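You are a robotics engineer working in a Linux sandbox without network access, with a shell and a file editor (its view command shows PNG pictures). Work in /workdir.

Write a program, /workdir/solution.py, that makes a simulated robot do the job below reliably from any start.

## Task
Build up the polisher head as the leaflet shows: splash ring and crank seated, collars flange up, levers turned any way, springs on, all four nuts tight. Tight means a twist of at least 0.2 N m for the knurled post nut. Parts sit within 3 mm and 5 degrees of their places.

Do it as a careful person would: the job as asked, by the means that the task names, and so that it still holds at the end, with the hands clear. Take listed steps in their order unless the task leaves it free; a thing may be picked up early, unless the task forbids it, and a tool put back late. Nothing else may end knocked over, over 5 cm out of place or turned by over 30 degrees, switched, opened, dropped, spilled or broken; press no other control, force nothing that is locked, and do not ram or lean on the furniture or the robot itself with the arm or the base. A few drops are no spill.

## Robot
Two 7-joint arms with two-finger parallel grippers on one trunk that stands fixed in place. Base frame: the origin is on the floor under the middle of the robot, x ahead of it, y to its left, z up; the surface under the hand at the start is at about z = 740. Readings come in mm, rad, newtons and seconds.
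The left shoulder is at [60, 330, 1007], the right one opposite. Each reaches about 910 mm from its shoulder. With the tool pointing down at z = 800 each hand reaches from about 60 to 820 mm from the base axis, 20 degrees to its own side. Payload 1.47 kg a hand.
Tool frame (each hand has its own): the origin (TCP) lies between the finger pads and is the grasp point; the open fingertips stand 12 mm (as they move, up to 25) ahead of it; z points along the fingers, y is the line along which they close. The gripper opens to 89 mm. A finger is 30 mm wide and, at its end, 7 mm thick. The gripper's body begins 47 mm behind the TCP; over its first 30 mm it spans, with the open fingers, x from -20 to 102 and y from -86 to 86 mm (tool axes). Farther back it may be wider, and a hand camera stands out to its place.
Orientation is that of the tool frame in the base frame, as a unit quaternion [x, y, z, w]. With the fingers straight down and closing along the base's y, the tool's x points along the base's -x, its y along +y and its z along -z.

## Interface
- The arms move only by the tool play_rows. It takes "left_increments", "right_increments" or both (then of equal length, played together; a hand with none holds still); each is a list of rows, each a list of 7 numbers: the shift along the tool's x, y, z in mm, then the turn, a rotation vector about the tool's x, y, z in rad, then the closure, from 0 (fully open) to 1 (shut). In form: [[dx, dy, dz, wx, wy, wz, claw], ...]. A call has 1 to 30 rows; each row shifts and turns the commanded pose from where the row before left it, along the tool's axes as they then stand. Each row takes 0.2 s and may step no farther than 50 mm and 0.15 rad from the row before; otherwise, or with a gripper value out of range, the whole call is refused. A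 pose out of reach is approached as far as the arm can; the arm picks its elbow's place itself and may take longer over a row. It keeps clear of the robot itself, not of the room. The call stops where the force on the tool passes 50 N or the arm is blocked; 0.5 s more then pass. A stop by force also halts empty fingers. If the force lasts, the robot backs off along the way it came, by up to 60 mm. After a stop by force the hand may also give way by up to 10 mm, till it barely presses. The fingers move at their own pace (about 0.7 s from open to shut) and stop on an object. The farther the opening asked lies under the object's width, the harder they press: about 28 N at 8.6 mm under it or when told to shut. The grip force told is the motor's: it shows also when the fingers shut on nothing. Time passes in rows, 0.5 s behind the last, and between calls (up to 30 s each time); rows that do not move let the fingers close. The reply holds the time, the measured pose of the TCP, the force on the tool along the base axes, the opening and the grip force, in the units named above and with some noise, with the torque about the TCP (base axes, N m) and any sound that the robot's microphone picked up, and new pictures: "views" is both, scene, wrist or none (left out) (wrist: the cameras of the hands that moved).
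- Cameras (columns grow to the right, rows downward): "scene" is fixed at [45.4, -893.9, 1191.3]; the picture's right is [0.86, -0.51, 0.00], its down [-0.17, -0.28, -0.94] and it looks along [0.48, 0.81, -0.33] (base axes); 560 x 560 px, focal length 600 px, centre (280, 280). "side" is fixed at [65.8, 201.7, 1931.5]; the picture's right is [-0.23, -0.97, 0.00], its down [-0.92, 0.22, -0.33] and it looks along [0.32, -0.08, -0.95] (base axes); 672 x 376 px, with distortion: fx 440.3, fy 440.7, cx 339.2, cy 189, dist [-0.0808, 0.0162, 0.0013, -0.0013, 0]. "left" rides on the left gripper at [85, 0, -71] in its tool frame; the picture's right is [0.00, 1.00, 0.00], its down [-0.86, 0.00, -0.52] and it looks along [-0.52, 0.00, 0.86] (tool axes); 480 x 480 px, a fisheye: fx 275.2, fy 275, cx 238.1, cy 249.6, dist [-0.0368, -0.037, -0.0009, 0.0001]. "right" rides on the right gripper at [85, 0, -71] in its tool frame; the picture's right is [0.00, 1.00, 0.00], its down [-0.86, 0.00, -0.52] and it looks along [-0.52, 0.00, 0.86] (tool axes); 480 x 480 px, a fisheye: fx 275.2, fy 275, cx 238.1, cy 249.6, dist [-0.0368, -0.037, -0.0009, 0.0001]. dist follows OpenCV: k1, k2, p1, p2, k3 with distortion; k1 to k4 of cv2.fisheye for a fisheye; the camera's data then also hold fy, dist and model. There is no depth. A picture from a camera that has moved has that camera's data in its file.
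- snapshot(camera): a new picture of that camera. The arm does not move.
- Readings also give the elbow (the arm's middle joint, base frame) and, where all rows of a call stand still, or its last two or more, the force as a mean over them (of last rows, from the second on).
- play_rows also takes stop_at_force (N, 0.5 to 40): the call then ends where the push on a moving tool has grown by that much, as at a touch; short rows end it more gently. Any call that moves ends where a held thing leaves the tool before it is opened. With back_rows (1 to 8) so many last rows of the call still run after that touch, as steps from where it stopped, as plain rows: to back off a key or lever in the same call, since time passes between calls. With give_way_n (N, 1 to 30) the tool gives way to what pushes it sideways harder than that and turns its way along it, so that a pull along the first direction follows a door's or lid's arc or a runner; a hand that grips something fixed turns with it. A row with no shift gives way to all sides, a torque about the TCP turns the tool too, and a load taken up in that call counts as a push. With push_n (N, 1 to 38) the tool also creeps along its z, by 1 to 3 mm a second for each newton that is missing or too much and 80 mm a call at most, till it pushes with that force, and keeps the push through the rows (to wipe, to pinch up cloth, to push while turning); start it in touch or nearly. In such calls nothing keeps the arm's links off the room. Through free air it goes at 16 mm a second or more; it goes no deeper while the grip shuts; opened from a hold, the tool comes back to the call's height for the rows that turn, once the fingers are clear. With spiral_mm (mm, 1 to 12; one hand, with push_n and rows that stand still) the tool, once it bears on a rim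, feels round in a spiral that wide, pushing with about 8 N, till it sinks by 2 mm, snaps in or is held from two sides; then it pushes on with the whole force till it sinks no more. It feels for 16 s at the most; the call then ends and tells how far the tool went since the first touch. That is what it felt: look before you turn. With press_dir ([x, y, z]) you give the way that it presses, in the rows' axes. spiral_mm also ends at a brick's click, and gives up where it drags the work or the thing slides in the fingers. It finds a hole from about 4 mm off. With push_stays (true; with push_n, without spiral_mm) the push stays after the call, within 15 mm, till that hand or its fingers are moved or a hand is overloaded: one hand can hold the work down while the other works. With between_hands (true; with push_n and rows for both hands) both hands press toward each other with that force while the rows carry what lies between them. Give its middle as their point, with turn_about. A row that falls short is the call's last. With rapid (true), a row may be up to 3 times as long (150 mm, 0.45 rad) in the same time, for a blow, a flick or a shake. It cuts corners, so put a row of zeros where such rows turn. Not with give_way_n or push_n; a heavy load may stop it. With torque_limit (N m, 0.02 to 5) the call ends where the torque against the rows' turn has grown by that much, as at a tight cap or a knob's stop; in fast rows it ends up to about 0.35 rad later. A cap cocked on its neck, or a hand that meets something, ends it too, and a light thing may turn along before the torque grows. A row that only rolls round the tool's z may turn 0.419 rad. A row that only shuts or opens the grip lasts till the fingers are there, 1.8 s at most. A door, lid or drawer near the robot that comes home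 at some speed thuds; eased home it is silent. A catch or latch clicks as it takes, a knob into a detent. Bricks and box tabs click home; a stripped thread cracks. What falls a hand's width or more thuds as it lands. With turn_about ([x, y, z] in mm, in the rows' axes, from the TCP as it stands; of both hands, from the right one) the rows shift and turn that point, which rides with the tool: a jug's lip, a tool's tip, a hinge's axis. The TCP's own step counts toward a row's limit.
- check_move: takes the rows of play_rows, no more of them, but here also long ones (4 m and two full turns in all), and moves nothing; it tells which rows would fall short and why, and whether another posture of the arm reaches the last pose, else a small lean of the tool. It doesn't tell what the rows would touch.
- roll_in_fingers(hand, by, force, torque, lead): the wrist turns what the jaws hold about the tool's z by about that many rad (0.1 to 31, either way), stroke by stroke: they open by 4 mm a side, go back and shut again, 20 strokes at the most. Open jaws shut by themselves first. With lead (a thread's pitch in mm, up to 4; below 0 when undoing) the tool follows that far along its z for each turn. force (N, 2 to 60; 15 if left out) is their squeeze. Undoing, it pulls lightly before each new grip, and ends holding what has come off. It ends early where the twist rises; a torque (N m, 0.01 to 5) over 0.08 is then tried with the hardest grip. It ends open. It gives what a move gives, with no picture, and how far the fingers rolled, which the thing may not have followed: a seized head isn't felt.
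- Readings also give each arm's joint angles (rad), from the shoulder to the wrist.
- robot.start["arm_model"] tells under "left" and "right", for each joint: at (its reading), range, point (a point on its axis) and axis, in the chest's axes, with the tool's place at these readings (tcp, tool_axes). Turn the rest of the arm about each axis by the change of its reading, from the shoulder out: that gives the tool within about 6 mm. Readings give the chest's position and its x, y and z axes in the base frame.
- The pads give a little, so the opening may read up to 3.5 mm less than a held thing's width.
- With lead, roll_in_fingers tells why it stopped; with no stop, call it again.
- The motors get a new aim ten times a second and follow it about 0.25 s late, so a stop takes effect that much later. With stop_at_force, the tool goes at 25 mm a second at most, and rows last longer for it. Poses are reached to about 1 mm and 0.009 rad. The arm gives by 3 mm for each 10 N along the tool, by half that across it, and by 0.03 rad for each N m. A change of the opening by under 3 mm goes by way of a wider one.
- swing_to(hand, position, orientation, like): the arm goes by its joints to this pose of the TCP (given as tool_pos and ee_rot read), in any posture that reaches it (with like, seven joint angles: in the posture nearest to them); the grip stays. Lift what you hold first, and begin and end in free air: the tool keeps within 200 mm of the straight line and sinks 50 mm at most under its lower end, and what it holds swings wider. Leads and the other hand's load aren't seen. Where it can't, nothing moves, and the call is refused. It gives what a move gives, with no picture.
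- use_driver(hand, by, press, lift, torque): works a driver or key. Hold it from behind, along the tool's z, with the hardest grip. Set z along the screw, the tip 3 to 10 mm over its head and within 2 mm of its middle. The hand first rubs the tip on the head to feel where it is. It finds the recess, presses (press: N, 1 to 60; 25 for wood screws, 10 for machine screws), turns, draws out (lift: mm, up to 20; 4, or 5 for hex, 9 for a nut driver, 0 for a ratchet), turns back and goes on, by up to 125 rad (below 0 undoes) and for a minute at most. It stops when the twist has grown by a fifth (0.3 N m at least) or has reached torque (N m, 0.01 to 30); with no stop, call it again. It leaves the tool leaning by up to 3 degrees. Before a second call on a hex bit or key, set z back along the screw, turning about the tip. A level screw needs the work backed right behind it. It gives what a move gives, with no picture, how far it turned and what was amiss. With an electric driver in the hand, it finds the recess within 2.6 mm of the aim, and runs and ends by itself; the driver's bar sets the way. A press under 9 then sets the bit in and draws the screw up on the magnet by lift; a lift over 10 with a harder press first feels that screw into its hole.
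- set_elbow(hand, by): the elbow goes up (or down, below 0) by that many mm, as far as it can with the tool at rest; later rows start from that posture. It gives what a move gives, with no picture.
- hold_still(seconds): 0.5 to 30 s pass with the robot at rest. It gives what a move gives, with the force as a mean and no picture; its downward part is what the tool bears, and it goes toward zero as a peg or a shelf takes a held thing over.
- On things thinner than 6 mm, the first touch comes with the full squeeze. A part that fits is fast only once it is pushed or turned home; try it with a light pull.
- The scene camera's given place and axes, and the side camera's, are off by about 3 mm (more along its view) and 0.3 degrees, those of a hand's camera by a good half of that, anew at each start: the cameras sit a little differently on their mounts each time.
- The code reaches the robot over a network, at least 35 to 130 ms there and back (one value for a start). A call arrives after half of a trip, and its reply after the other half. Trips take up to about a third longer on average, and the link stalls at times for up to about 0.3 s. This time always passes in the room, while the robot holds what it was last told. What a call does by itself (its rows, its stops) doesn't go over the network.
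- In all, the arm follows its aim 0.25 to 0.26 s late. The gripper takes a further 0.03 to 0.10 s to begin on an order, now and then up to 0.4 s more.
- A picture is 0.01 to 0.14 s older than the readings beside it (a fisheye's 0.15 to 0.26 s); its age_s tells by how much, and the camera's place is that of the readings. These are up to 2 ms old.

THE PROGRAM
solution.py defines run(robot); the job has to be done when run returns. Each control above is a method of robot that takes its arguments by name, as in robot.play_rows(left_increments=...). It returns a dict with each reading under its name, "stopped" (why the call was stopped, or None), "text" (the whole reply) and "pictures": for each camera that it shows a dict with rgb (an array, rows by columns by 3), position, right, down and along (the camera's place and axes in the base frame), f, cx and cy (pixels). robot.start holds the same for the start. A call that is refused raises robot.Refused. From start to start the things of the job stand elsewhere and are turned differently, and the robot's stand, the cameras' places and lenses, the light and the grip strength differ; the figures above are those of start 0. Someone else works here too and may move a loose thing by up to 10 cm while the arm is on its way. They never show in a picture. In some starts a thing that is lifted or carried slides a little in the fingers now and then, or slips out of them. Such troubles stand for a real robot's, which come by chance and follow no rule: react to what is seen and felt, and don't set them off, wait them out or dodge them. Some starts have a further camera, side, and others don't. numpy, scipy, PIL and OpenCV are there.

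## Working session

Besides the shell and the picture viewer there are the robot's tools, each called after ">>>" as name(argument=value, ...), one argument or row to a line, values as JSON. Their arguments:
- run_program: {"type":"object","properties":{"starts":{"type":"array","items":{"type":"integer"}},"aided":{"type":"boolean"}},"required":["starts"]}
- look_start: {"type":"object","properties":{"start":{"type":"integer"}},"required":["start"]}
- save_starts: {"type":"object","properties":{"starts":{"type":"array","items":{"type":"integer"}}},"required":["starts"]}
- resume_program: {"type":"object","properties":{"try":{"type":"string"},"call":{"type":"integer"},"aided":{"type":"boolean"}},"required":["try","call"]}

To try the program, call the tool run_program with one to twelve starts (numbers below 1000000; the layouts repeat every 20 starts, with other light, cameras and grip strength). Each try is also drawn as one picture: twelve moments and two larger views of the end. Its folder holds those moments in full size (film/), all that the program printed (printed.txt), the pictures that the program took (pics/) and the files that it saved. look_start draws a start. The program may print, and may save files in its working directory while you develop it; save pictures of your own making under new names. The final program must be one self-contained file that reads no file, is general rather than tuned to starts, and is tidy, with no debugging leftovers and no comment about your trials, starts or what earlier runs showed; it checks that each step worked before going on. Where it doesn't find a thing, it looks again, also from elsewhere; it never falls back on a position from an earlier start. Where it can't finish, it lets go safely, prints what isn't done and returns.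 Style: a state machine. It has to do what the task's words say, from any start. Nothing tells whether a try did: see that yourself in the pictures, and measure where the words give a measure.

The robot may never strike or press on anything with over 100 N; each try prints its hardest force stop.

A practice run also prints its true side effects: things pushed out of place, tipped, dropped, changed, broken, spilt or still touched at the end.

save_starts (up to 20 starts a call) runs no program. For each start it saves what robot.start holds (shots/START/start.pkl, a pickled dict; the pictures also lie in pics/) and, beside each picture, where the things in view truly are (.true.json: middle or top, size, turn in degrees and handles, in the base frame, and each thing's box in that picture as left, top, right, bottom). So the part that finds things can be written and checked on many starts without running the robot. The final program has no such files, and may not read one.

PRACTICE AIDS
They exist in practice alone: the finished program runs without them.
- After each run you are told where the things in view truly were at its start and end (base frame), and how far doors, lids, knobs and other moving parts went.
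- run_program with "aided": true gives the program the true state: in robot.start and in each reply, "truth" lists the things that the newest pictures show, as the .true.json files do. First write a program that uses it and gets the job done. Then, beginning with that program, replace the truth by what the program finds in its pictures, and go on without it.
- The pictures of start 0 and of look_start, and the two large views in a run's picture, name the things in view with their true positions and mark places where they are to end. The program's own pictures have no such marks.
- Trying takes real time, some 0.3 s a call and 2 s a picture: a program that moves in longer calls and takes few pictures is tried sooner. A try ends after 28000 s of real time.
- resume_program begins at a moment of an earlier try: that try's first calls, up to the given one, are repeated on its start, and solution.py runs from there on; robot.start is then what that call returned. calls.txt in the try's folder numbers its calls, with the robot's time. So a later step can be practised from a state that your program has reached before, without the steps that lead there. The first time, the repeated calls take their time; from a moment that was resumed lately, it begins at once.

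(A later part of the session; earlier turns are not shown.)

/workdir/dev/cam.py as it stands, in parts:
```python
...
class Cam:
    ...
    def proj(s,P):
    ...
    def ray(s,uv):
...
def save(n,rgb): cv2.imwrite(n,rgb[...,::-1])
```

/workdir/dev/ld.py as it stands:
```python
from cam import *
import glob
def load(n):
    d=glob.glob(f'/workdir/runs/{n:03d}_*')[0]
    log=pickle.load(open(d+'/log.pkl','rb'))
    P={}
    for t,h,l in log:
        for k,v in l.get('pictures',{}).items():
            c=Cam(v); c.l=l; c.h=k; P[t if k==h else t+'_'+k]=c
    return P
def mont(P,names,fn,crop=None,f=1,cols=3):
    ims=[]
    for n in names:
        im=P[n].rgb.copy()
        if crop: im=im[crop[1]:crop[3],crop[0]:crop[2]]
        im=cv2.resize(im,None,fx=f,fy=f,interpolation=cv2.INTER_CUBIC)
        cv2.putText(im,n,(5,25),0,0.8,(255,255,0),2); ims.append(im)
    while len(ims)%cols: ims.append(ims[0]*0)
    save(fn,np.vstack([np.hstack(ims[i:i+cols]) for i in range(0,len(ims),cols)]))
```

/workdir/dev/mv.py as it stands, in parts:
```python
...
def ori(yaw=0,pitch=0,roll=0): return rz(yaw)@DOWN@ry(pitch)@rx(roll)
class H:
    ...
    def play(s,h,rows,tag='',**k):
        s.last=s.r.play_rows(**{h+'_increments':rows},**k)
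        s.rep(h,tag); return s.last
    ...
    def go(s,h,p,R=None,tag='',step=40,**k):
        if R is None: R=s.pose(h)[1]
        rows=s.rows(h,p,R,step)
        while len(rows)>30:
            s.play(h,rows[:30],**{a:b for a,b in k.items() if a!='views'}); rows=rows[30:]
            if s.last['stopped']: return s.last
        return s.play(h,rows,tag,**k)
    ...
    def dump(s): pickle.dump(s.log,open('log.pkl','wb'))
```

View /workdir/view/a.png

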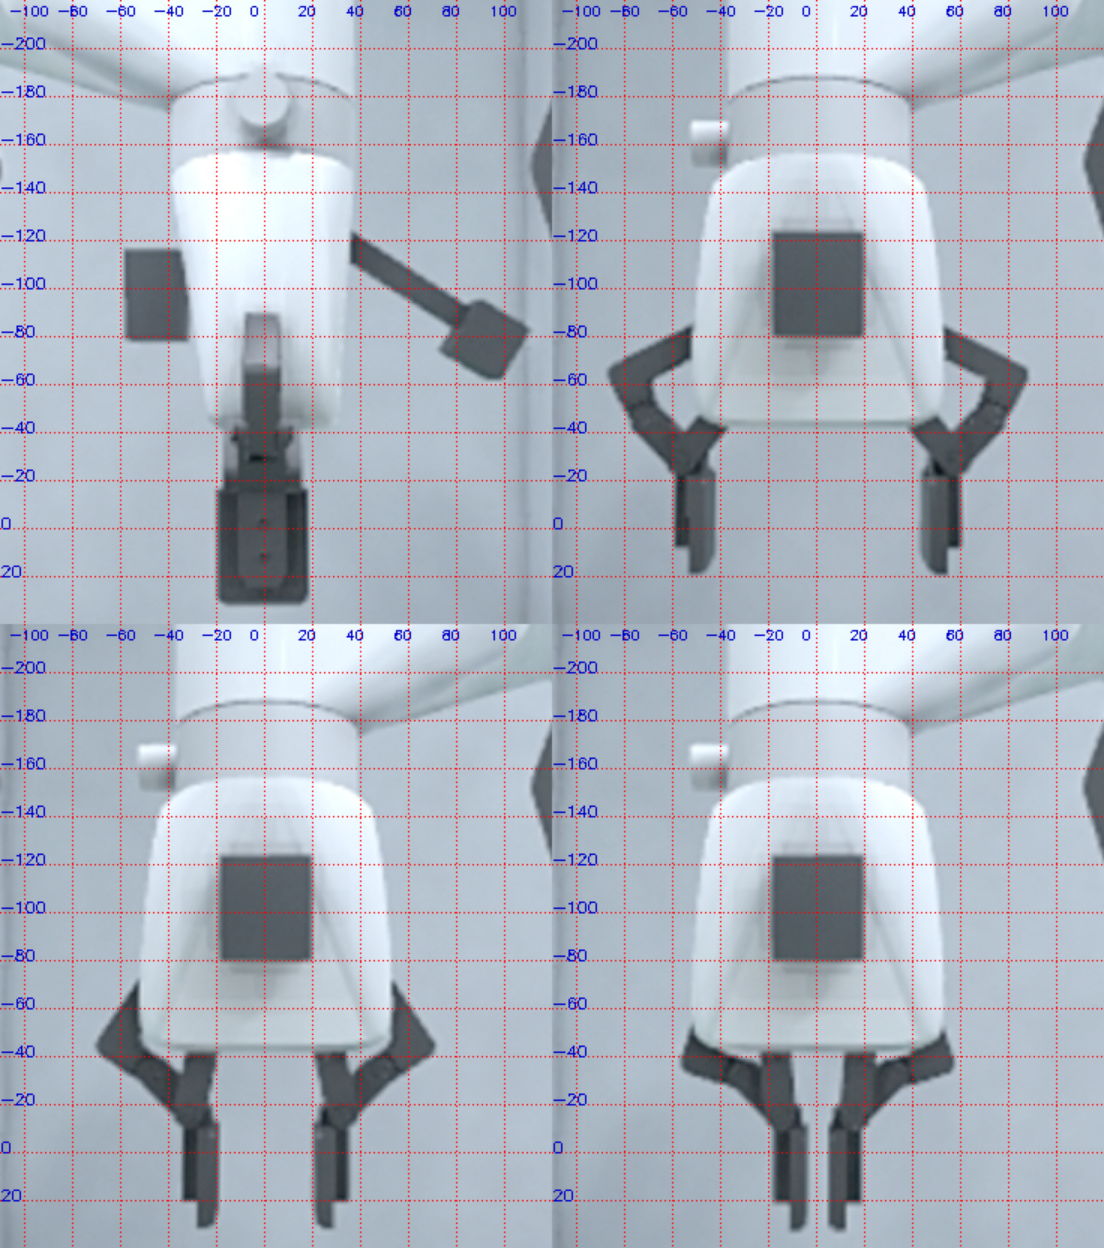

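```bash
cd /workdir
cat >> dev/mv.py <<'E'
def look(s,h,p,R,tag,n=3):
    rows=s.rows(h,p,R)+[[0,0,0,0,0,0,s.claw[h]]]*n
    while len(rows)>30:
        s.play(h,rows[:27]); rows=rows[27:]
    return s.play(h,rows,tag,views='wrist')
H.look=look
E
cat > solution.py <<'E'
import sys; sys.path.insert(0,'/workdir/dev')
from mv import *
def run(robot):
    h=H(robot); t0=time.time()
    try:
        h.go('left',[340,300,900],ori(20),'a')
        for k,(y,z) in enumerate([(20,800),(110,800),(200,800),(290,800),(290,900),(200,930),(110,900),(20,930)]):
            h.look('left',[300,330,z],ori(y),'calL%d'%k,n=[1,2,3,3,3,3,3,3][k])
            if k<3: h.play('left',[[0]*7]*3,'calL%db'%k,views='wrist')
        h.look('left',[526,575,795],ori(50),'crank0')
        h.look('left',[526,575,795],ori(140),'crank1')
        h.look('left',[470,384,830],ori(140),'ring0')
        h.look('left',[470,384,830],ori(20),'ring1')
        h.go('left',[470,384,930],ori(20))
        h.look('left',[560,70,950],ori(0),'plate0')
        h.look('left',[471,160,950],ori(90),'plate1')
        h.look('left',[390,70,950],ori(180),'plate2')
        h.look('left',[471,-20,950],ori(270),'plate3')
        h.look('left',[471,70,890],ori(270),'stub0')
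        h.look('left',[378,165,885],ori(225),'post0')
        h.look('left',[378,165,885],ori(135),'post1')
        h.look('left',[378,165,885],ori(45),'post2')
        h.go('left',[300,250,900],ori(90))
        h.look('left',[378,260,830],ori(-90+360-180+0,0),'x')
        h.go('left',[400,400,1000],ori(90))
        for k,(y,z) in enumerate([(-20,800),(-110,800),(-200,800),(-290,800),(-290,900),(-200,930),(-110,900),(-20,930)]):
            h.look('right',[420,-230,z],ori(y),'calR%d'%k)
        for k,y in enumerate([-20,-95,-185,-275]):
            h.look('right',[394,-275,790],ori(y),'lev%d'%k)
        h.go('right',[394,-275,900],ori(-275))
        h.look('right',[446,-170,785],ori(-200),'spr0')
        h.look('right',[400,-200,785],ori(-110),'spr1')
    finally:
        h.dump(); print('real',time.time()-t0)
E
sed -i "/'x')/d;/\[300,250,900\]/d" solution.py
sed -i "s/h.look('right',\[446,-170,785\],ori(-200),'spr0')/h.look('right',[446,-170,800],ori(-270),'spr0')/; s/h.look('right',\[400,-200,785\],ori(-110),'spr1')/h.look('right',[366,-150,800],ori(-300),'spr1')/" solution.py
```

```text
(no output)
```

>>> run_program(
  starts=[0],
)

```text
start 0: the program ran to its end; ended at 113 s after 41 calls; force stops 0; side effects: none; picture: runs/006_start0/film.png
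truly, at the start (base frame, mm): splash ring middle [459.0, 384.0, 748.0], turned 77.0 degrees; orbit crank middle [526.0, 575.0, 753.0], turned 32.0 degrees; post collar middle [287.0, 389.0, 755.0], turned -12.0 degrees; loose clamp lever middle [699.0, -215.0, 751.0], turned 150.0 degrees; pressure spring middle [324.0, 149.0, 749.0], turned 165.0 degrees; post collar middle [305.0, 206.0, 755.0], turned -178.0 degrees; loose clamp lever middle [304.0, -58.0, 751.0], turned -82.0 degrees; pressure spring middle [287.0, 58.0, 749.0], turned -119.0 degrees; post collar middle [299.0, 453.0, 755.0], turned 6.0 degrees; loose clamp lever middle [394.0, -275.0, 751.0], turned -95.0 degrees; pressure spring middle [623.0, -148.0, 749.0], turned 5.0 degrees; post collar middle [297.0, 295.0, 755.0], turned -155.0 degrees; loose clamp lever middle [584.0, -432.0, 751.0], turned -35.0 degrees; pressure spring middle [446.0, -139.0, 749.0], turned 173.0 degrees; knurled post nut middle [366.0, -127.0, 748.0], turned 147.0 degrees; knurled post nut middle [484.0, -344.0, 748.0], turned -100.0 degrees
truly, at the end (base frame, mm): splash ring middle [459.0, 384.0, 748.0], turned 77.0 degrees; orbit crank middle [526.0, 575.0, 753.0], turned 32.0 degrees; post collar middle [287.0, 389.0, 755.0], turned -12.0 degrees; loose clamp lever middle [699.0, -215.0, 751.0], turned 150.0 degrees; pressure spring middle [324.0, 149.0, 749.0], turned 165.0 degrees; post collar middle [305.0, 206.0, 755.0], turned -178.0 degrees; loose clamp lever middle [304.0, -58.0, 751.0], turned -82.0 degrees; pressure spring middle [287.0, 58.0, 749.0], turned -119.0 degrees; post collar middle [299.0, 453.0, 755.0], turned 6.0 degrees; loose clamp lever middle [394.0, -275.0, 751.0], turned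 -95.0 degrees; pressure spring middle [623.0, -148.0, 749.0], turned 5.0 degrees; post collar middle [297.0, 295.0, 755.0], turned -155.0 degrees; loose clamp lever middle [584.0, -432.0, 751.0], turned -35.0 degrees; pressure spring middle [446.0, -139.0, 749.0], turned 173.0 degrees; knurled post nut middle [366.0, -127.0, 748.0], turned 147.0 degrees; knurled post nut middle [484.0, -344.0, 748.0], turned -100.0 degrees
ap 88.7 0.2 None
post0 t 60.5 left [378.7, 163.9, 885.7] [0.923, 0.384, 0.0, 0.002] F [-0.6, 0.1, 0.0] T [-0.01, 0.03, -0.01] gap 88.7 0.0 None
post1 t 64.1 left [377.6, 165.9, 883.6] [0.924, -0.383, 0.001, 0.0] F [-0.3, -0.1, -0.2] T [0.0, 0.0, 0.0] gap 88.7 0.1 None
post2 t 67.7 left [377.7, 164.5, 884.8] [-0.383, 0.924, 0.0, 0.001] F [-0.7, -0.1, 0.2] T [0.0, 0.04, 0.03] gap 88.7 0.0 None
 t 69.8 left [400.3, 400.7, 1000.6] [-0.706, 0.708, 0.001, -0.003] F [1.3, 0.5, 0.3] T [0.0, -0.02, -0.03] gap 88.7 0.0 None
calR0 t 72.7 right [419.6, -228.3, 801.9] [0.173, 0.985, -0.001, -0.002] F [-0.7, 0.3, -0.5] T [0.03, 0.0, 0.03] gap 88.6 0.1 None
calR1 t 76.3 right [420.4, -232.1, 797.5] [0.819, 0.574, 0.0, 0.002] F [-0.3, 0.8, -0.1] T [0.0, 0.02, 0.02] gap 88.6 0.2 None
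calR2 t 79.8 right [419.9, -229.6, 800.2] [0.985, -0.175, 0.002, -0.001] F [-0.1, -0.4, -0.1] T [-0.03, -0.03, -0.01] gap 88.6 0.0 None
calR3 t 83.4 right [419.9, -229.5, 800.2] [-0.574, 0.819, -0.001, 0.0] F [-0.2, 0.1, 0.9] T [0.0, 0.02, 0.01] gap 88.6 0.0 None
calR4 t 85.2 right [420.2, -232.5, 900.9] [-0.573, 0.819, 0.003, 0.001] F [0.2, -1.0, -1.4] T [-0.03, -0.01, 0.01] gap 88.6 0.0 None
calR5 t 88.7 right [419.6, -227.6, 929.3] [0.985, -0.175, -0.002, 0.0] F [0.4, 0.7, 0.6] T [0.0, -0.02, 0.01] gap 88.6 0.1 None
calR6 t 92.3 right [420.0, -230.2, 900.3] [0.819, 0.574, 0.002, 0.002] F [-1.0, 0.8, 0.7] T [0.03, 0.03, -0.01] gap 88.6 0.0 None
calR7 t 95.8 right [420.7, -230.4, 930.6] [0.173, 0.985, 0.001, 0.0] F [-0.9, 1.0, -0.7] T [-0.04, -0.01, 0.0] gap 88.6 0.1 None
lev0 t 97.9 right [393.3, -274.7, 790.0] [0.173, 0.985, 0.001, 0.0] F [-0.3, -0.2, -0.3] T [0.01, -0.01, 0.02] gap 88.6 0.0 None
lev1 t 101.0 right [394.3, -275.4, 789.1] [0.737, 0.676, -0.003, -0.001] F [0.5, 0.6, -0.5] T [-0.01, 0.02, 0.02] gap 88.6 0.0 None
lev2 t 104.6 right [394.1, -275.5, 790.8] [0.999, -0.044, 0.003, 0.003] F [0.4, -0.4, 0.7] T [0.01, -0.01, 0.01] gap 88.6 0.1 None
lev3 t 108.2 right [394.5, -275.1, 789.6] [-0.675, 0.738, 0.001, -0.001] F [-0.1, -0.1, 0.7] T [-0.02, -0.03, -0.02] gap 88.6 0.0 None
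 t 109.3 right [395.3, -276.6, 900.6] [-0.675, 0.738, 0.001, 0.001] F [0.3, 0.2, -0.3] T [0.01, -0.02, 0.02] gap 88.6 0.0 None
spr0 t 111.3 right [444.5, -169.4, 801.7] [0.708, -0.707, 0.001, -0.002] F [0.0, 0.0, 0.0] T [0.0, 0.04, 0.01] gap 88.6 0.1 None
spr1 t 113.2 right [366.0, -150.2, 798.4] [-0.501, 0.866, 0.0, -0.001] F [0.3, -0.9, 0.0] T [-0.01, -0.02, 0.02] gap 88.6 0.0 None
real 164.69466924667358
```

```bash
cd /workdir/dev; cat > ba.py <<'E'
from ld import *
from mv import *
from scipy.optimize import least_squares
from scipy.ndimage import map_coordinates
import copy
def edges(c,P,Pout,reach=4):
    uv=c.proj(P);n=c.proj(Pout)-uv
    t=np.gradient(uv,axis=0);t/=np.linalg.norm(t,axis=1,keepdims=True)+1e-9
    nn=np.stack([t[:,1],-t[:,0]],1);sc=(nn*n).sum(1);nn*=np.sign(sc)[:,None]
    s=np.arange(-reach-1,reach+1.01,0.5)
    q=uv[:,None]+nn[:,None]*s[None,:,None]
    pr=cv2.remap(c.rgb.astype(np.float32),q[...,0].astype(np.float32),q[...,1].astype(np.float32),cv2.INTER_CUBIC)
    g=np.linalg.norm(pr[:,2:]-pr[:,:-2],axis=2);s=s[1:-1]
    i=np.argmax((g*np.exp(-0.5*(s/reach)**2))[:,1:-1],1)+1;k=np.arange(len(i))
    a,b,d=g[k,i-1],g[k,i],g[k,i+1]
    o=s[i]+0.5*np.clip(0.5*(a-d)/np.minimum(a-2*b+d,-1e-6),-1,1)
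    return uv+nn*o[:,None],b,np.abs(sc)
def circ(c,r,n=48):
    a=np.arange(n)*2*np.pi/n;return np.array(c)+r*np.stack([np.cos(a),np.sin(a),0*a],1)
def corr(c,e):
    c=copy.copy(c);c.p=c.p+c.R@e[:3];c.R=c.R@Rot.from_rotvec(e[3:]*1e-3).as_matrix();return c
def visible(c,P):
    uv=c.proj(P);return (np.linalg.norm(uv-c.c,axis=-1)<235)&(uv[...,1]>3)&(uv[...,0]>3)&(uv[...,0]<476)&((uv[...,1]<280)|((np.abs(uv[...,0]-238)<85)&(uv[...,1]<405)))
def ba(cams,L,e=None,fixe=False):
    L=np.array(L,float);e=np.zeros(6) if e is None else e
    for it,reach in enumerate([6,4,3,2,2]):
        obs=[]
        for i,c0 in enumerate(cams):
            c=corr(c0,e)
            for j,l in enumerate(L):
                P=circ(l[:3],l[3])
                if not visible(c,P).all() or np.linalg.norm(l[:3]-c.p)>330 or (c.p[2]-l[2])/np.linalg.norm(l[:3]-c.p)<0.55: continue
                uv,g,sc=edges(c,P,circ(l[:3],l[3]+1),reach)
                obs.append((i,j,c0.ray(uv)@c0.R,sc))
        def res(x,split=False):
            ee=e if fixe else x[:6]
            cs=[corr(c,ee) for c in cams];LL=x[6:].reshape(-1,4);o=[]
            for i,j,q,sc in obs:
                c=cs[i];d=q@c.R.T;h=c.p+d*((LL[j,2]-c.p[2])/d[:,2])[:,None]
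                o.append((np.linalg.norm(h[:,:2]-LL[j,:2],axis=1)-LL[j,3])*sc)
            if split: return o
            return np.concatenate(o+[x[:3]*0.1,x[3:6]*0.1,(LL-L).ravel()*0.01,[(LL[0,2]-z0)*(0 if fixe else 10)]])
        if it==0:z0=L[0,2]
        r=least_squares(res,np.r_[e,L.ravel()],loss='soft_l1',f_scale=0.3);L=r.x[6:].reshape(-1,4)
        if not fixe:e=r.x[:6]
    print('e',e.round(2));print(L.round(2));print([(i,j,round(float(np.median(np.abs(o))),2)) for (i,j,_,_),o in zip(obs,res(r.x,True))])
    return e,L
if __name__=='__main__':
    P=load(6)
    for k in range(3):
        a=P['calL%d'%k].rgb[:280,:,1].astype(np.float32);b=P['calL%db'%k].rgb[:280,:,1].astype(np.float32)
        print(cv2.phaseCorrelate(a,b),P['calL%d'%k].p-P['calL%db'%k].p)
    cams=[P[n] for n in ['calL0b','calL1b','calL2b','calL3','calL4','calL5','calL6','calL7']]
    eL,L=ba(cams,[[297,295,770,15.5],[287,389,770,15.5],[305,206,770,15.5],[299,453,770,15.5],[297,295,770,6.5],[287,389,770,6.5]])
    ba(cams[:4],L[:4]);ba(cams[4:],L[:4]);ba(cams[::2],L[:4]);ba(cams[1::2],L[:4])
    cams=[P['calR%d'%k] for k in range(8)]+[P[n] for n in ['lev0','lev1','lev2','lev3','spr0','spr1']]
    eR,L=ba(cams,[[366,-127,756,5],[484,-344,756,5],[446,-139,758,10],[366,-127,756,13]])
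    pickle.dump((eL,eR),open('e0.pkl','wb'))
E
python3 ba.py
```

```text
((0.19262624386257698, -0.2591343118730549), 1.0202983178474285) [-0.2  0.  -0.1]
((-0.16080651380107724, 0.03667249764873759), 1.004424535676285) [-0.1  0.  -0.1]
((0.008287626511702229, 0.02471537259202705), 1.002207358457424) [ 0.   0.  -0.1]
e [ 0.29  1.41 -0.62 -6.44 -1.06  7.84]
[[296.39 294.73 770.    16.07]
 [287.03 388.45 770.2   16.04]
 [303.97 206.68 769.93  16.1 ]
 [299.36 452.06 770.4   16.06]
 [296.27 294.76 770.31   6.49]
 [286.97 388.59 770.16   6.46]]
[(0, 2, 0.5), (0, 4, 0.41), (1, 0, 0.4), (1, 1, 0.35), (1, 4, 0.2), (1, 5, 0.19), (2, 4, 0.32), (3, 0, 0.39), (3, 1, 0.23), (3, 4, 0.22), (3, 5, 0.32), (4, 0, 0.16), (4, 1, 0.14), (4, 2, 0.31), (4, 3, 0.11), (4, 4, 0.21), (4, 5, 0.2), (5, 0, 0.25), (5, 1, 0.21), (5, 2, 0.35), (5, 3, 0.11), (5, 4, 0.13), (5, 5, 0.12), (6, 0, 0.17), (6, 1, 0.19), (6, 2, 0.11), (6, 3, 0.15), (6, 4, 0.2), (6, 5, 0.23), (7, 0, 0.18), (7, 1, 0.2), (7, 2, 0.14), (7, 3, 0.24), (7, 4, 0.17), (7, 5, 0.12)]
e [  0.81  20.41 115.16  75.9   -2.66   0.61]
[[299.81 326.73 770.     1.95]
 [298.97 336.78 770.47   1.7 ]
 [289.36 326.54 783.47   1.86]
 [299.36 452.06 770.4   16.06]]
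[(1, 0, 0.32), (1, 1, 0.26), (2, 0, 0.71), (3, 0, 0.89), (3, 1, 0.28)]
e [ 0.01  1.32 -0.54 -6.85  1.24  1.38]
[[296.7  294.72 770.    16.02]
 [286.7  388.45 770.12  16.09]
 [304.82 206.74 770.04  16.02]
 [298.51 451.97 770.52  16.04]]
[(0, 0, 0.18), (0, 1, 0.16), (0, 2, 0.34), (0, 3, 0.11), (1, 0, 0.18), (1, 1, 0.22), (1, 2, 0.3), (1, 3, 0.1), (2, 0, 0.14), (2, 1, 0.14), (2, 2, 0.08), (2, 3, 0.18), (3, 0, 0.18), (3, 1, 0.17), (3, 2, 0.14), (3, 3, 0.18)]
e [-3.22  1.31 -0.48 -7.11 15.81  3.45]
[[296.87 294.76 770.    16.04]
 [286.44 388.26 770.23  16.08]
 [305.38 206.6  769.26  16.15]
 [298.04 452.07 769.95  16.16]]
[(0, 2, 0.17), (2, 0, 0.18), (2, 1, 0.12), (2, 2, 0.34), (2, 3, 0.1), (3, 0, 0.15), (3, 1, 0.15), (3, 2, 0.09), (3, 3, 0.15)]
e [-0.41  1.55 -0.45 -5.63  2.9   0.75]
[[296.65 294.73 770.    16.07]
 [286.5  388.24 770.22  16.01]
 [304.99 206.72 769.98  16.02]
 [298.18 452.15 770.19  16.01]]
[(0, 0, 0.41), (0, 1, 0.33), (1, 0, 0.37), (1, 1, 0.27), (2, 0, 0.2), (2, 1, 0.19), (2, 2, 0.31), (2, 3, 0.08), (3, 0, 0.2), (3, 1, 0.18), (3, 2, 0.13), (3, 3, 0.11)]
e [-0.09 -1.53  0.41 -3.94  0.34  5.06]
[[ 367.12 -127.27  756.      4.66]
 [ 484.42 -344.    755.6     4.43]
 [ 446.48 -139.5   756.71    7.54]
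 [ 366.97 -126.94  753.25   12.62]]
[(0, 0, 0.28), (0, 2, 0.52), (0, 3, 0.5), (1, 0, 0.08), (1, 2, 1.24), (1, 3, 0.34), (3, 1, 0.19), (4, 1, 0.16), (4, 2, 0.37), (5, 0, 0.17), (5, 1, 0.14), (5, 2, 0.22), (5, 3, 0.32), (6, 0, 0.09), (6, 2, 0.31), (6, 3, 0.8), (7, 0, 0.19), (7, 1, 0.38), (7, 2, 0.39), (7, 3, 0.98), (10, 1, 0.15), (11, 1, 0.19), (12, 2, 0.42), (13, 0, 0.23), (13, 3, 0.56)]
```

```bash
cd /workdir/dev; cat > t1.py <<'E'
from ba import *
P=load(6);eL,eR=pickle.load(open('e0.pkl','rb'))
ims=[]
for n in ['calL0b','calL1b','calL2b','calL3','calL4','calL5','calL6','calL7']:
    c=corr(P[n],eL)
    ce=[296.39,294.73,770]
    uv=c.proj(np.array(ce));x0,y0=(uv-45).astype(int)
    im=cv2.resize(cv2.copyMakeBorder(c.rgb,50,50,50,50,0)[y0+50:y0+140,x0+50:x0+140],None,fx=4,fy=4,interpolation=cv2.INTER_NEAREST)
    for r in(16,6.5):
        for q in c.proj(circ(ce,r,24)):
            q=(q-[x0,y0]+0.5)*4-0.5;cv2.circle(im,tuple((q*16).astype(int)),16,(255,0,0),-1,cv2.LINE_AA,4)
    ims.append(im)
save('../view/a.png',np.vstack([np.hstack(ims[:4]),np.hstack(ims[4:])]))
E
python3 t1.py
```

```text
(no output)
```

View /workdir/view/a.png

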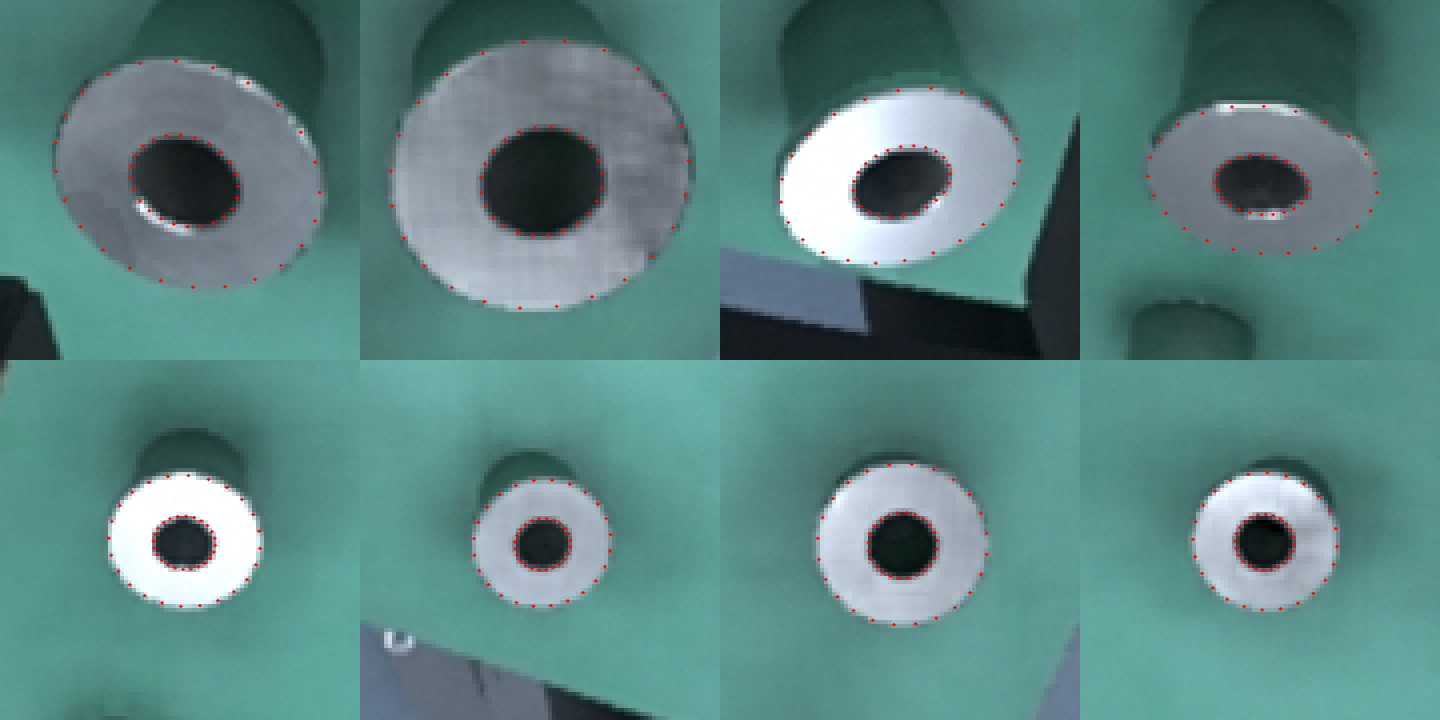

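```bash
cd /workdir/dev; cat > t2.py <<'E'
from ba import *
P=load(6);eL,eR=pickle.load(open('e0.pkl','rb'))
C={k:corr(c,eL if c.h=='left' else eR) for k,c in P.items()}
def plane(c,o,u,v,ur,vr,s=8,step=10):
    a=np.arange(ur[0],ur[1],1/s);b=np.arange(vr[1],vr[0],-1/s)
    B,A=np.meshgrid(b,a,indexing='ij')
    X=np.array(o)+A[...,None]*np.array(u)+B[...,None]*np.array(v)
    uv=c.proj(X).astype(np.float32);im=cv2.remap(c.rgb,uv[...,0],uv[...,1],cv2.INTER_CUBIC)
    for t in range(int(np.ceil(ur[0]/step))*step,ur[1],step):
        x=int((t-ur[0])*s);im[::6,x]=(255,0,0);cv2.putText(im,str(t),(x-8,10),0,0.4,(255,255,0),1)
    for t in range(int(np.ceil(vr[0]/step+.01))*step,vr[1]+1,step):
        y=int((vr[1]-t)*s);im[y,::6]=(255,0,0);cv2.putText(im,str(t),(0,y+4),0,0.4,(255,255,0),1)
    return im
if __name__=='__main__':
    ims=[]
    for n in ['post0','post1','post2']:
        c=C[n];o=np.array([377.5,165,0]);d=o-c.p;d[2]=0;d/=np.linalg.norm(d)
        ims.append(plane(c,o,[d[1],-d[0],0],[0,0,1],(-15,15),(775,880),8))
    for n in ['calL0b']:
        c=C[n];o=np.array([296.5,294.7,0]);d=o-c.p;d[2]=0;d/=np.linalg.norm(d)
    c=C['calL2b'];o=np.array([296.5,294.7,0]);d=o-c.p;d[2]=0;d/=np.linalg.norm(d)
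    ims.append(plane(c,o,[d[1],-d[0],0],[0,0,1],(-20,20),(700,805),8))
    c=C['spr0'];o=np.array([446.4,-139.4,0]);d=o-c.p;d[2]=0;d/=np.linalg.norm(d)
    ims.append(plane(c,o,[d[1],-d[0],0],[0,0,1],(-20,20),(700,805),8))
    c=C['spr1'];o=np.array([367,-127,0]);d=o-c.p;d[2]=0;d/=np.linalg.norm(d)
    ims.append(plane(c,o,[d[1],-d[0],0],[0,0,1],(-20,20),(700,805),8))
    save('../view/a.png',np.hstack(ims))
    ims=[]
    for n in ['lev0','lev1','lev2','lev3']:
        c=C[n];uv=c.proj(np.array([394,-275,752.]));x0,y0=(uv-90).astype(int);print(n,x0,y0)
        ims.append(cv2.resize(c.rgb[y0:y0+180,x0:x0+180],None,fx=3,fy=3,interpolation=cv2.INTER_CUBIC))
    save('../view/b.png',np.vstack([np.hstack(ims[:2]),np.hstack(ims[2:])]))
E
python3 t2.py
```

```text
lev0 147 195
lev1 146 195
lev2 146 195
lev3 149 195
```

View /workdir/view/a.png

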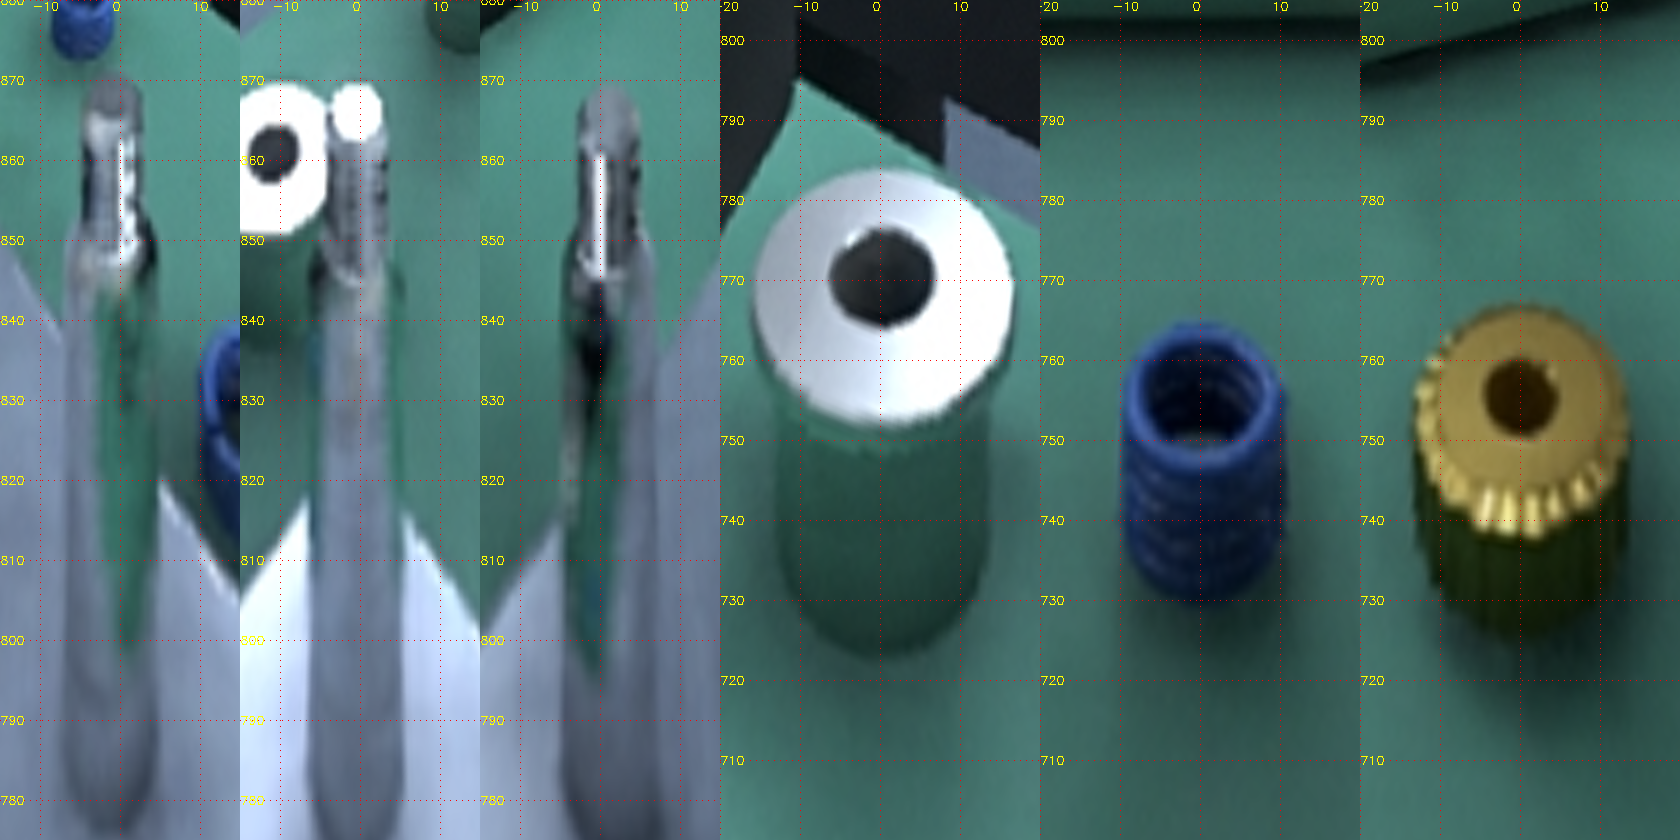

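View /workdir/view/b.png

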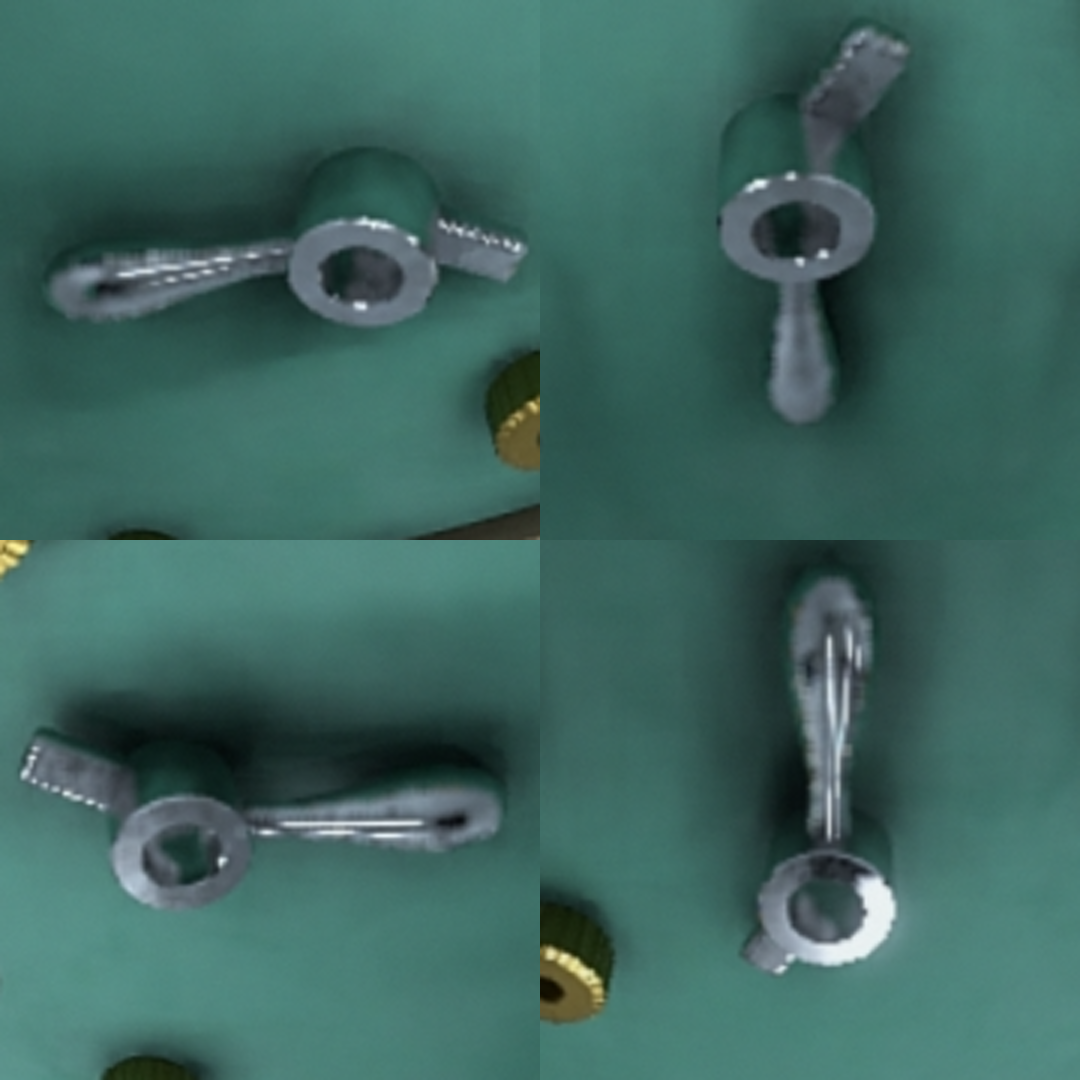

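```bash
cd /workdir/dev; cat > t3.py <<'E'
from t2 import *
cs=[C['lev%d'%k] for k in range(4)];off=[(147,195),(146,195),(146,195),(149,195)]
def T(pts):
    c=[];u=[]
    for k,p in enumerate(pts):
        if p is None: continue
        c.append(cs[k]);u.append(((p[0]-540*(k%2)+.5)/3-.5+off[k][0],(p[1]-540*(k//2)+.5)/3-.5+off[k][1]))
    X=tri(c,u);print(X.round(1),[round(float(np.linalg.norm(a.proj(X)-b)),1) for a,b in zip(c,u)]);return X
top=T([(362,272),(797,229),(182,852),(827,908)])
bulb=T([(88,282),(802,385),(462,803),(832,620)])
p1=T([(528,246),(862,26),(24,776),(780,974)])
p2=T([(507,281),(910,48),(42,732),(742,952)])
# fit top circle
def frame(y,t): return rz(y)@ry(t)
def fit(x,r):
    for it in range(4):
        obs=[]
        for c in cs:
            R=frame(x[3],x[4])@rx(x[5])
            for rr in (x[6],x[7]):
                uv,g,sc=edges(c,x[:3]+circ([0,0,0],rr)@R.T,x[:3]+circ([0,0,0],rr+1)@R.T,2);obs.append((c,c.ray(uv),sc))
        def res(x):
            R=frame(-95,x[4])@rx(x[5]);o=[]
            for i,(c,d,sc) in enumerate(obs):
                h=c.p+d*(((x[:3]-c.p)@R[:,2])/(d@R[:,2]))[:,None];o.append((np.linalg.norm(h-x[:3],axis=1)-x[6+i%2])*sc)
            return np.concatenate(o)
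        x=least_squares(res,x,loss='soft_l1',f_scale=.3).x;x[3]=-95
    return x
x=fit(np.r_[top,-95,13,0,12,6.5],0);print(x.round(2))
R=frame(-95,13)
for p in (bulb,p1,p2):print(((p-x[:3])@R).round(1))
ims=[plane(C[n],x[:3],R[:,0],R[:,2],(-35,70),(-40,15),7) for n in ['lev0','lev2']]
b=[plane(C[n],x[:3]+R[:,2]*z,R[:,0],R[:,1],(-35,70),(-28,27),7) for n,z in [('lev3',-9),('lev1',-18)]]
save('../view/a.png',np.vstack([np.hstack(ims),np.hstack(b)]))
print('ring');ba([P['ring0'],P['ring1'],P['calL6'],P['calL4']],[[459,384,756,90],[459,384,743,50],[459,384,756,86]],eL,True)
print('crank');ba([P['crank0'],P['crank1']],[[526,575,755,28],[537.5,582,767,5]],eL,True)
print('boss');ba([P['plate%d'%k] for k in range(4)]+[P['stub0']],[[471.5,69,792,49]],eL,True)
ims=[plane(C['plate%d'%k],[471.5,69,786],[0,-1,0],[1,0,0],(-130,130),(-130,130),2,20) for k in (0,2)]
ims.append(plane(C['stub0'],[471.5,69,802],[0,-1,0],[1,0,0],(-20,20),(-20,20),13,5))
b=[plane(C['ring1'],[459,384,756],[0,-1,0],[1,0,0],(-100,100),(-100,100),2.6,20),plane(C['crank0'],[526,575,755],[0,-1,0],[1,0,0],(-40,40),(-40,40),6.5,10),plane(C['calR6'],[520,-230,752],[0,-1,0],[1,0,0],(-130,130),(-130,130),2,20)]
save('../view/b.png',np.vstack([np.hstack([i[:520,:520] for i in ims]),np.hstack([i[:520,:520] for i in b])]))
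E
python3 t3.py
```

```text
[ 393.1 -260.1  759.7] [0.2, 0.5, 0.5, 0.3]
[ 388.6 -308.   747.1] [0.9, 0.9, 0.5, 1.2]
[ 404.7 -233.   751.3] [0.9, 0.6, 1.1, 0.5]
[ 411.9 -237.9  749.4] [1.8, 1.2, 1.0, 0.8]
[ 393.21 -260.19  760.52  -95.     11.54   -3.62   11.63    6.58]
[49.8 -0.4 -2.3]
[-25.3   9.1 -15.3]
[-20.8  16.6 -16.2]
ring
e [ 0.29  1.41 -0.62 -6.44 -1.06  7.84]
[[459.   384.   756.    90.  ]
 [458.69 383.53 743.28  49.74]
 [459.   384.   756.    86.  ]]
[(0, 1, 0.48), (1, 1, 0.4), (2, 1, 0.66), (3, 1, 0.52)]
crank
e [ 0.29  1.41 -0.62 -6.44 -1.06  7.84]
[[526.18 575.36 754.5   27.61]
 [536.91 581.58 766.56   5.54]]
[(0, 0, 0.33), (0, 1, 1.06), (1, 0, 0.58), (1, 1, 0.82)]
boss
e [ 0.29  1.41 -0.62 -6.44 -1.06  7.84]
[[471.92  69.99 791.2   47.18]]
[(0, 0, 0.48), (1, 0, 0.57), (2, 0, 0.5), (3, 0, 0.86), (4, 0, 0.4)]
```

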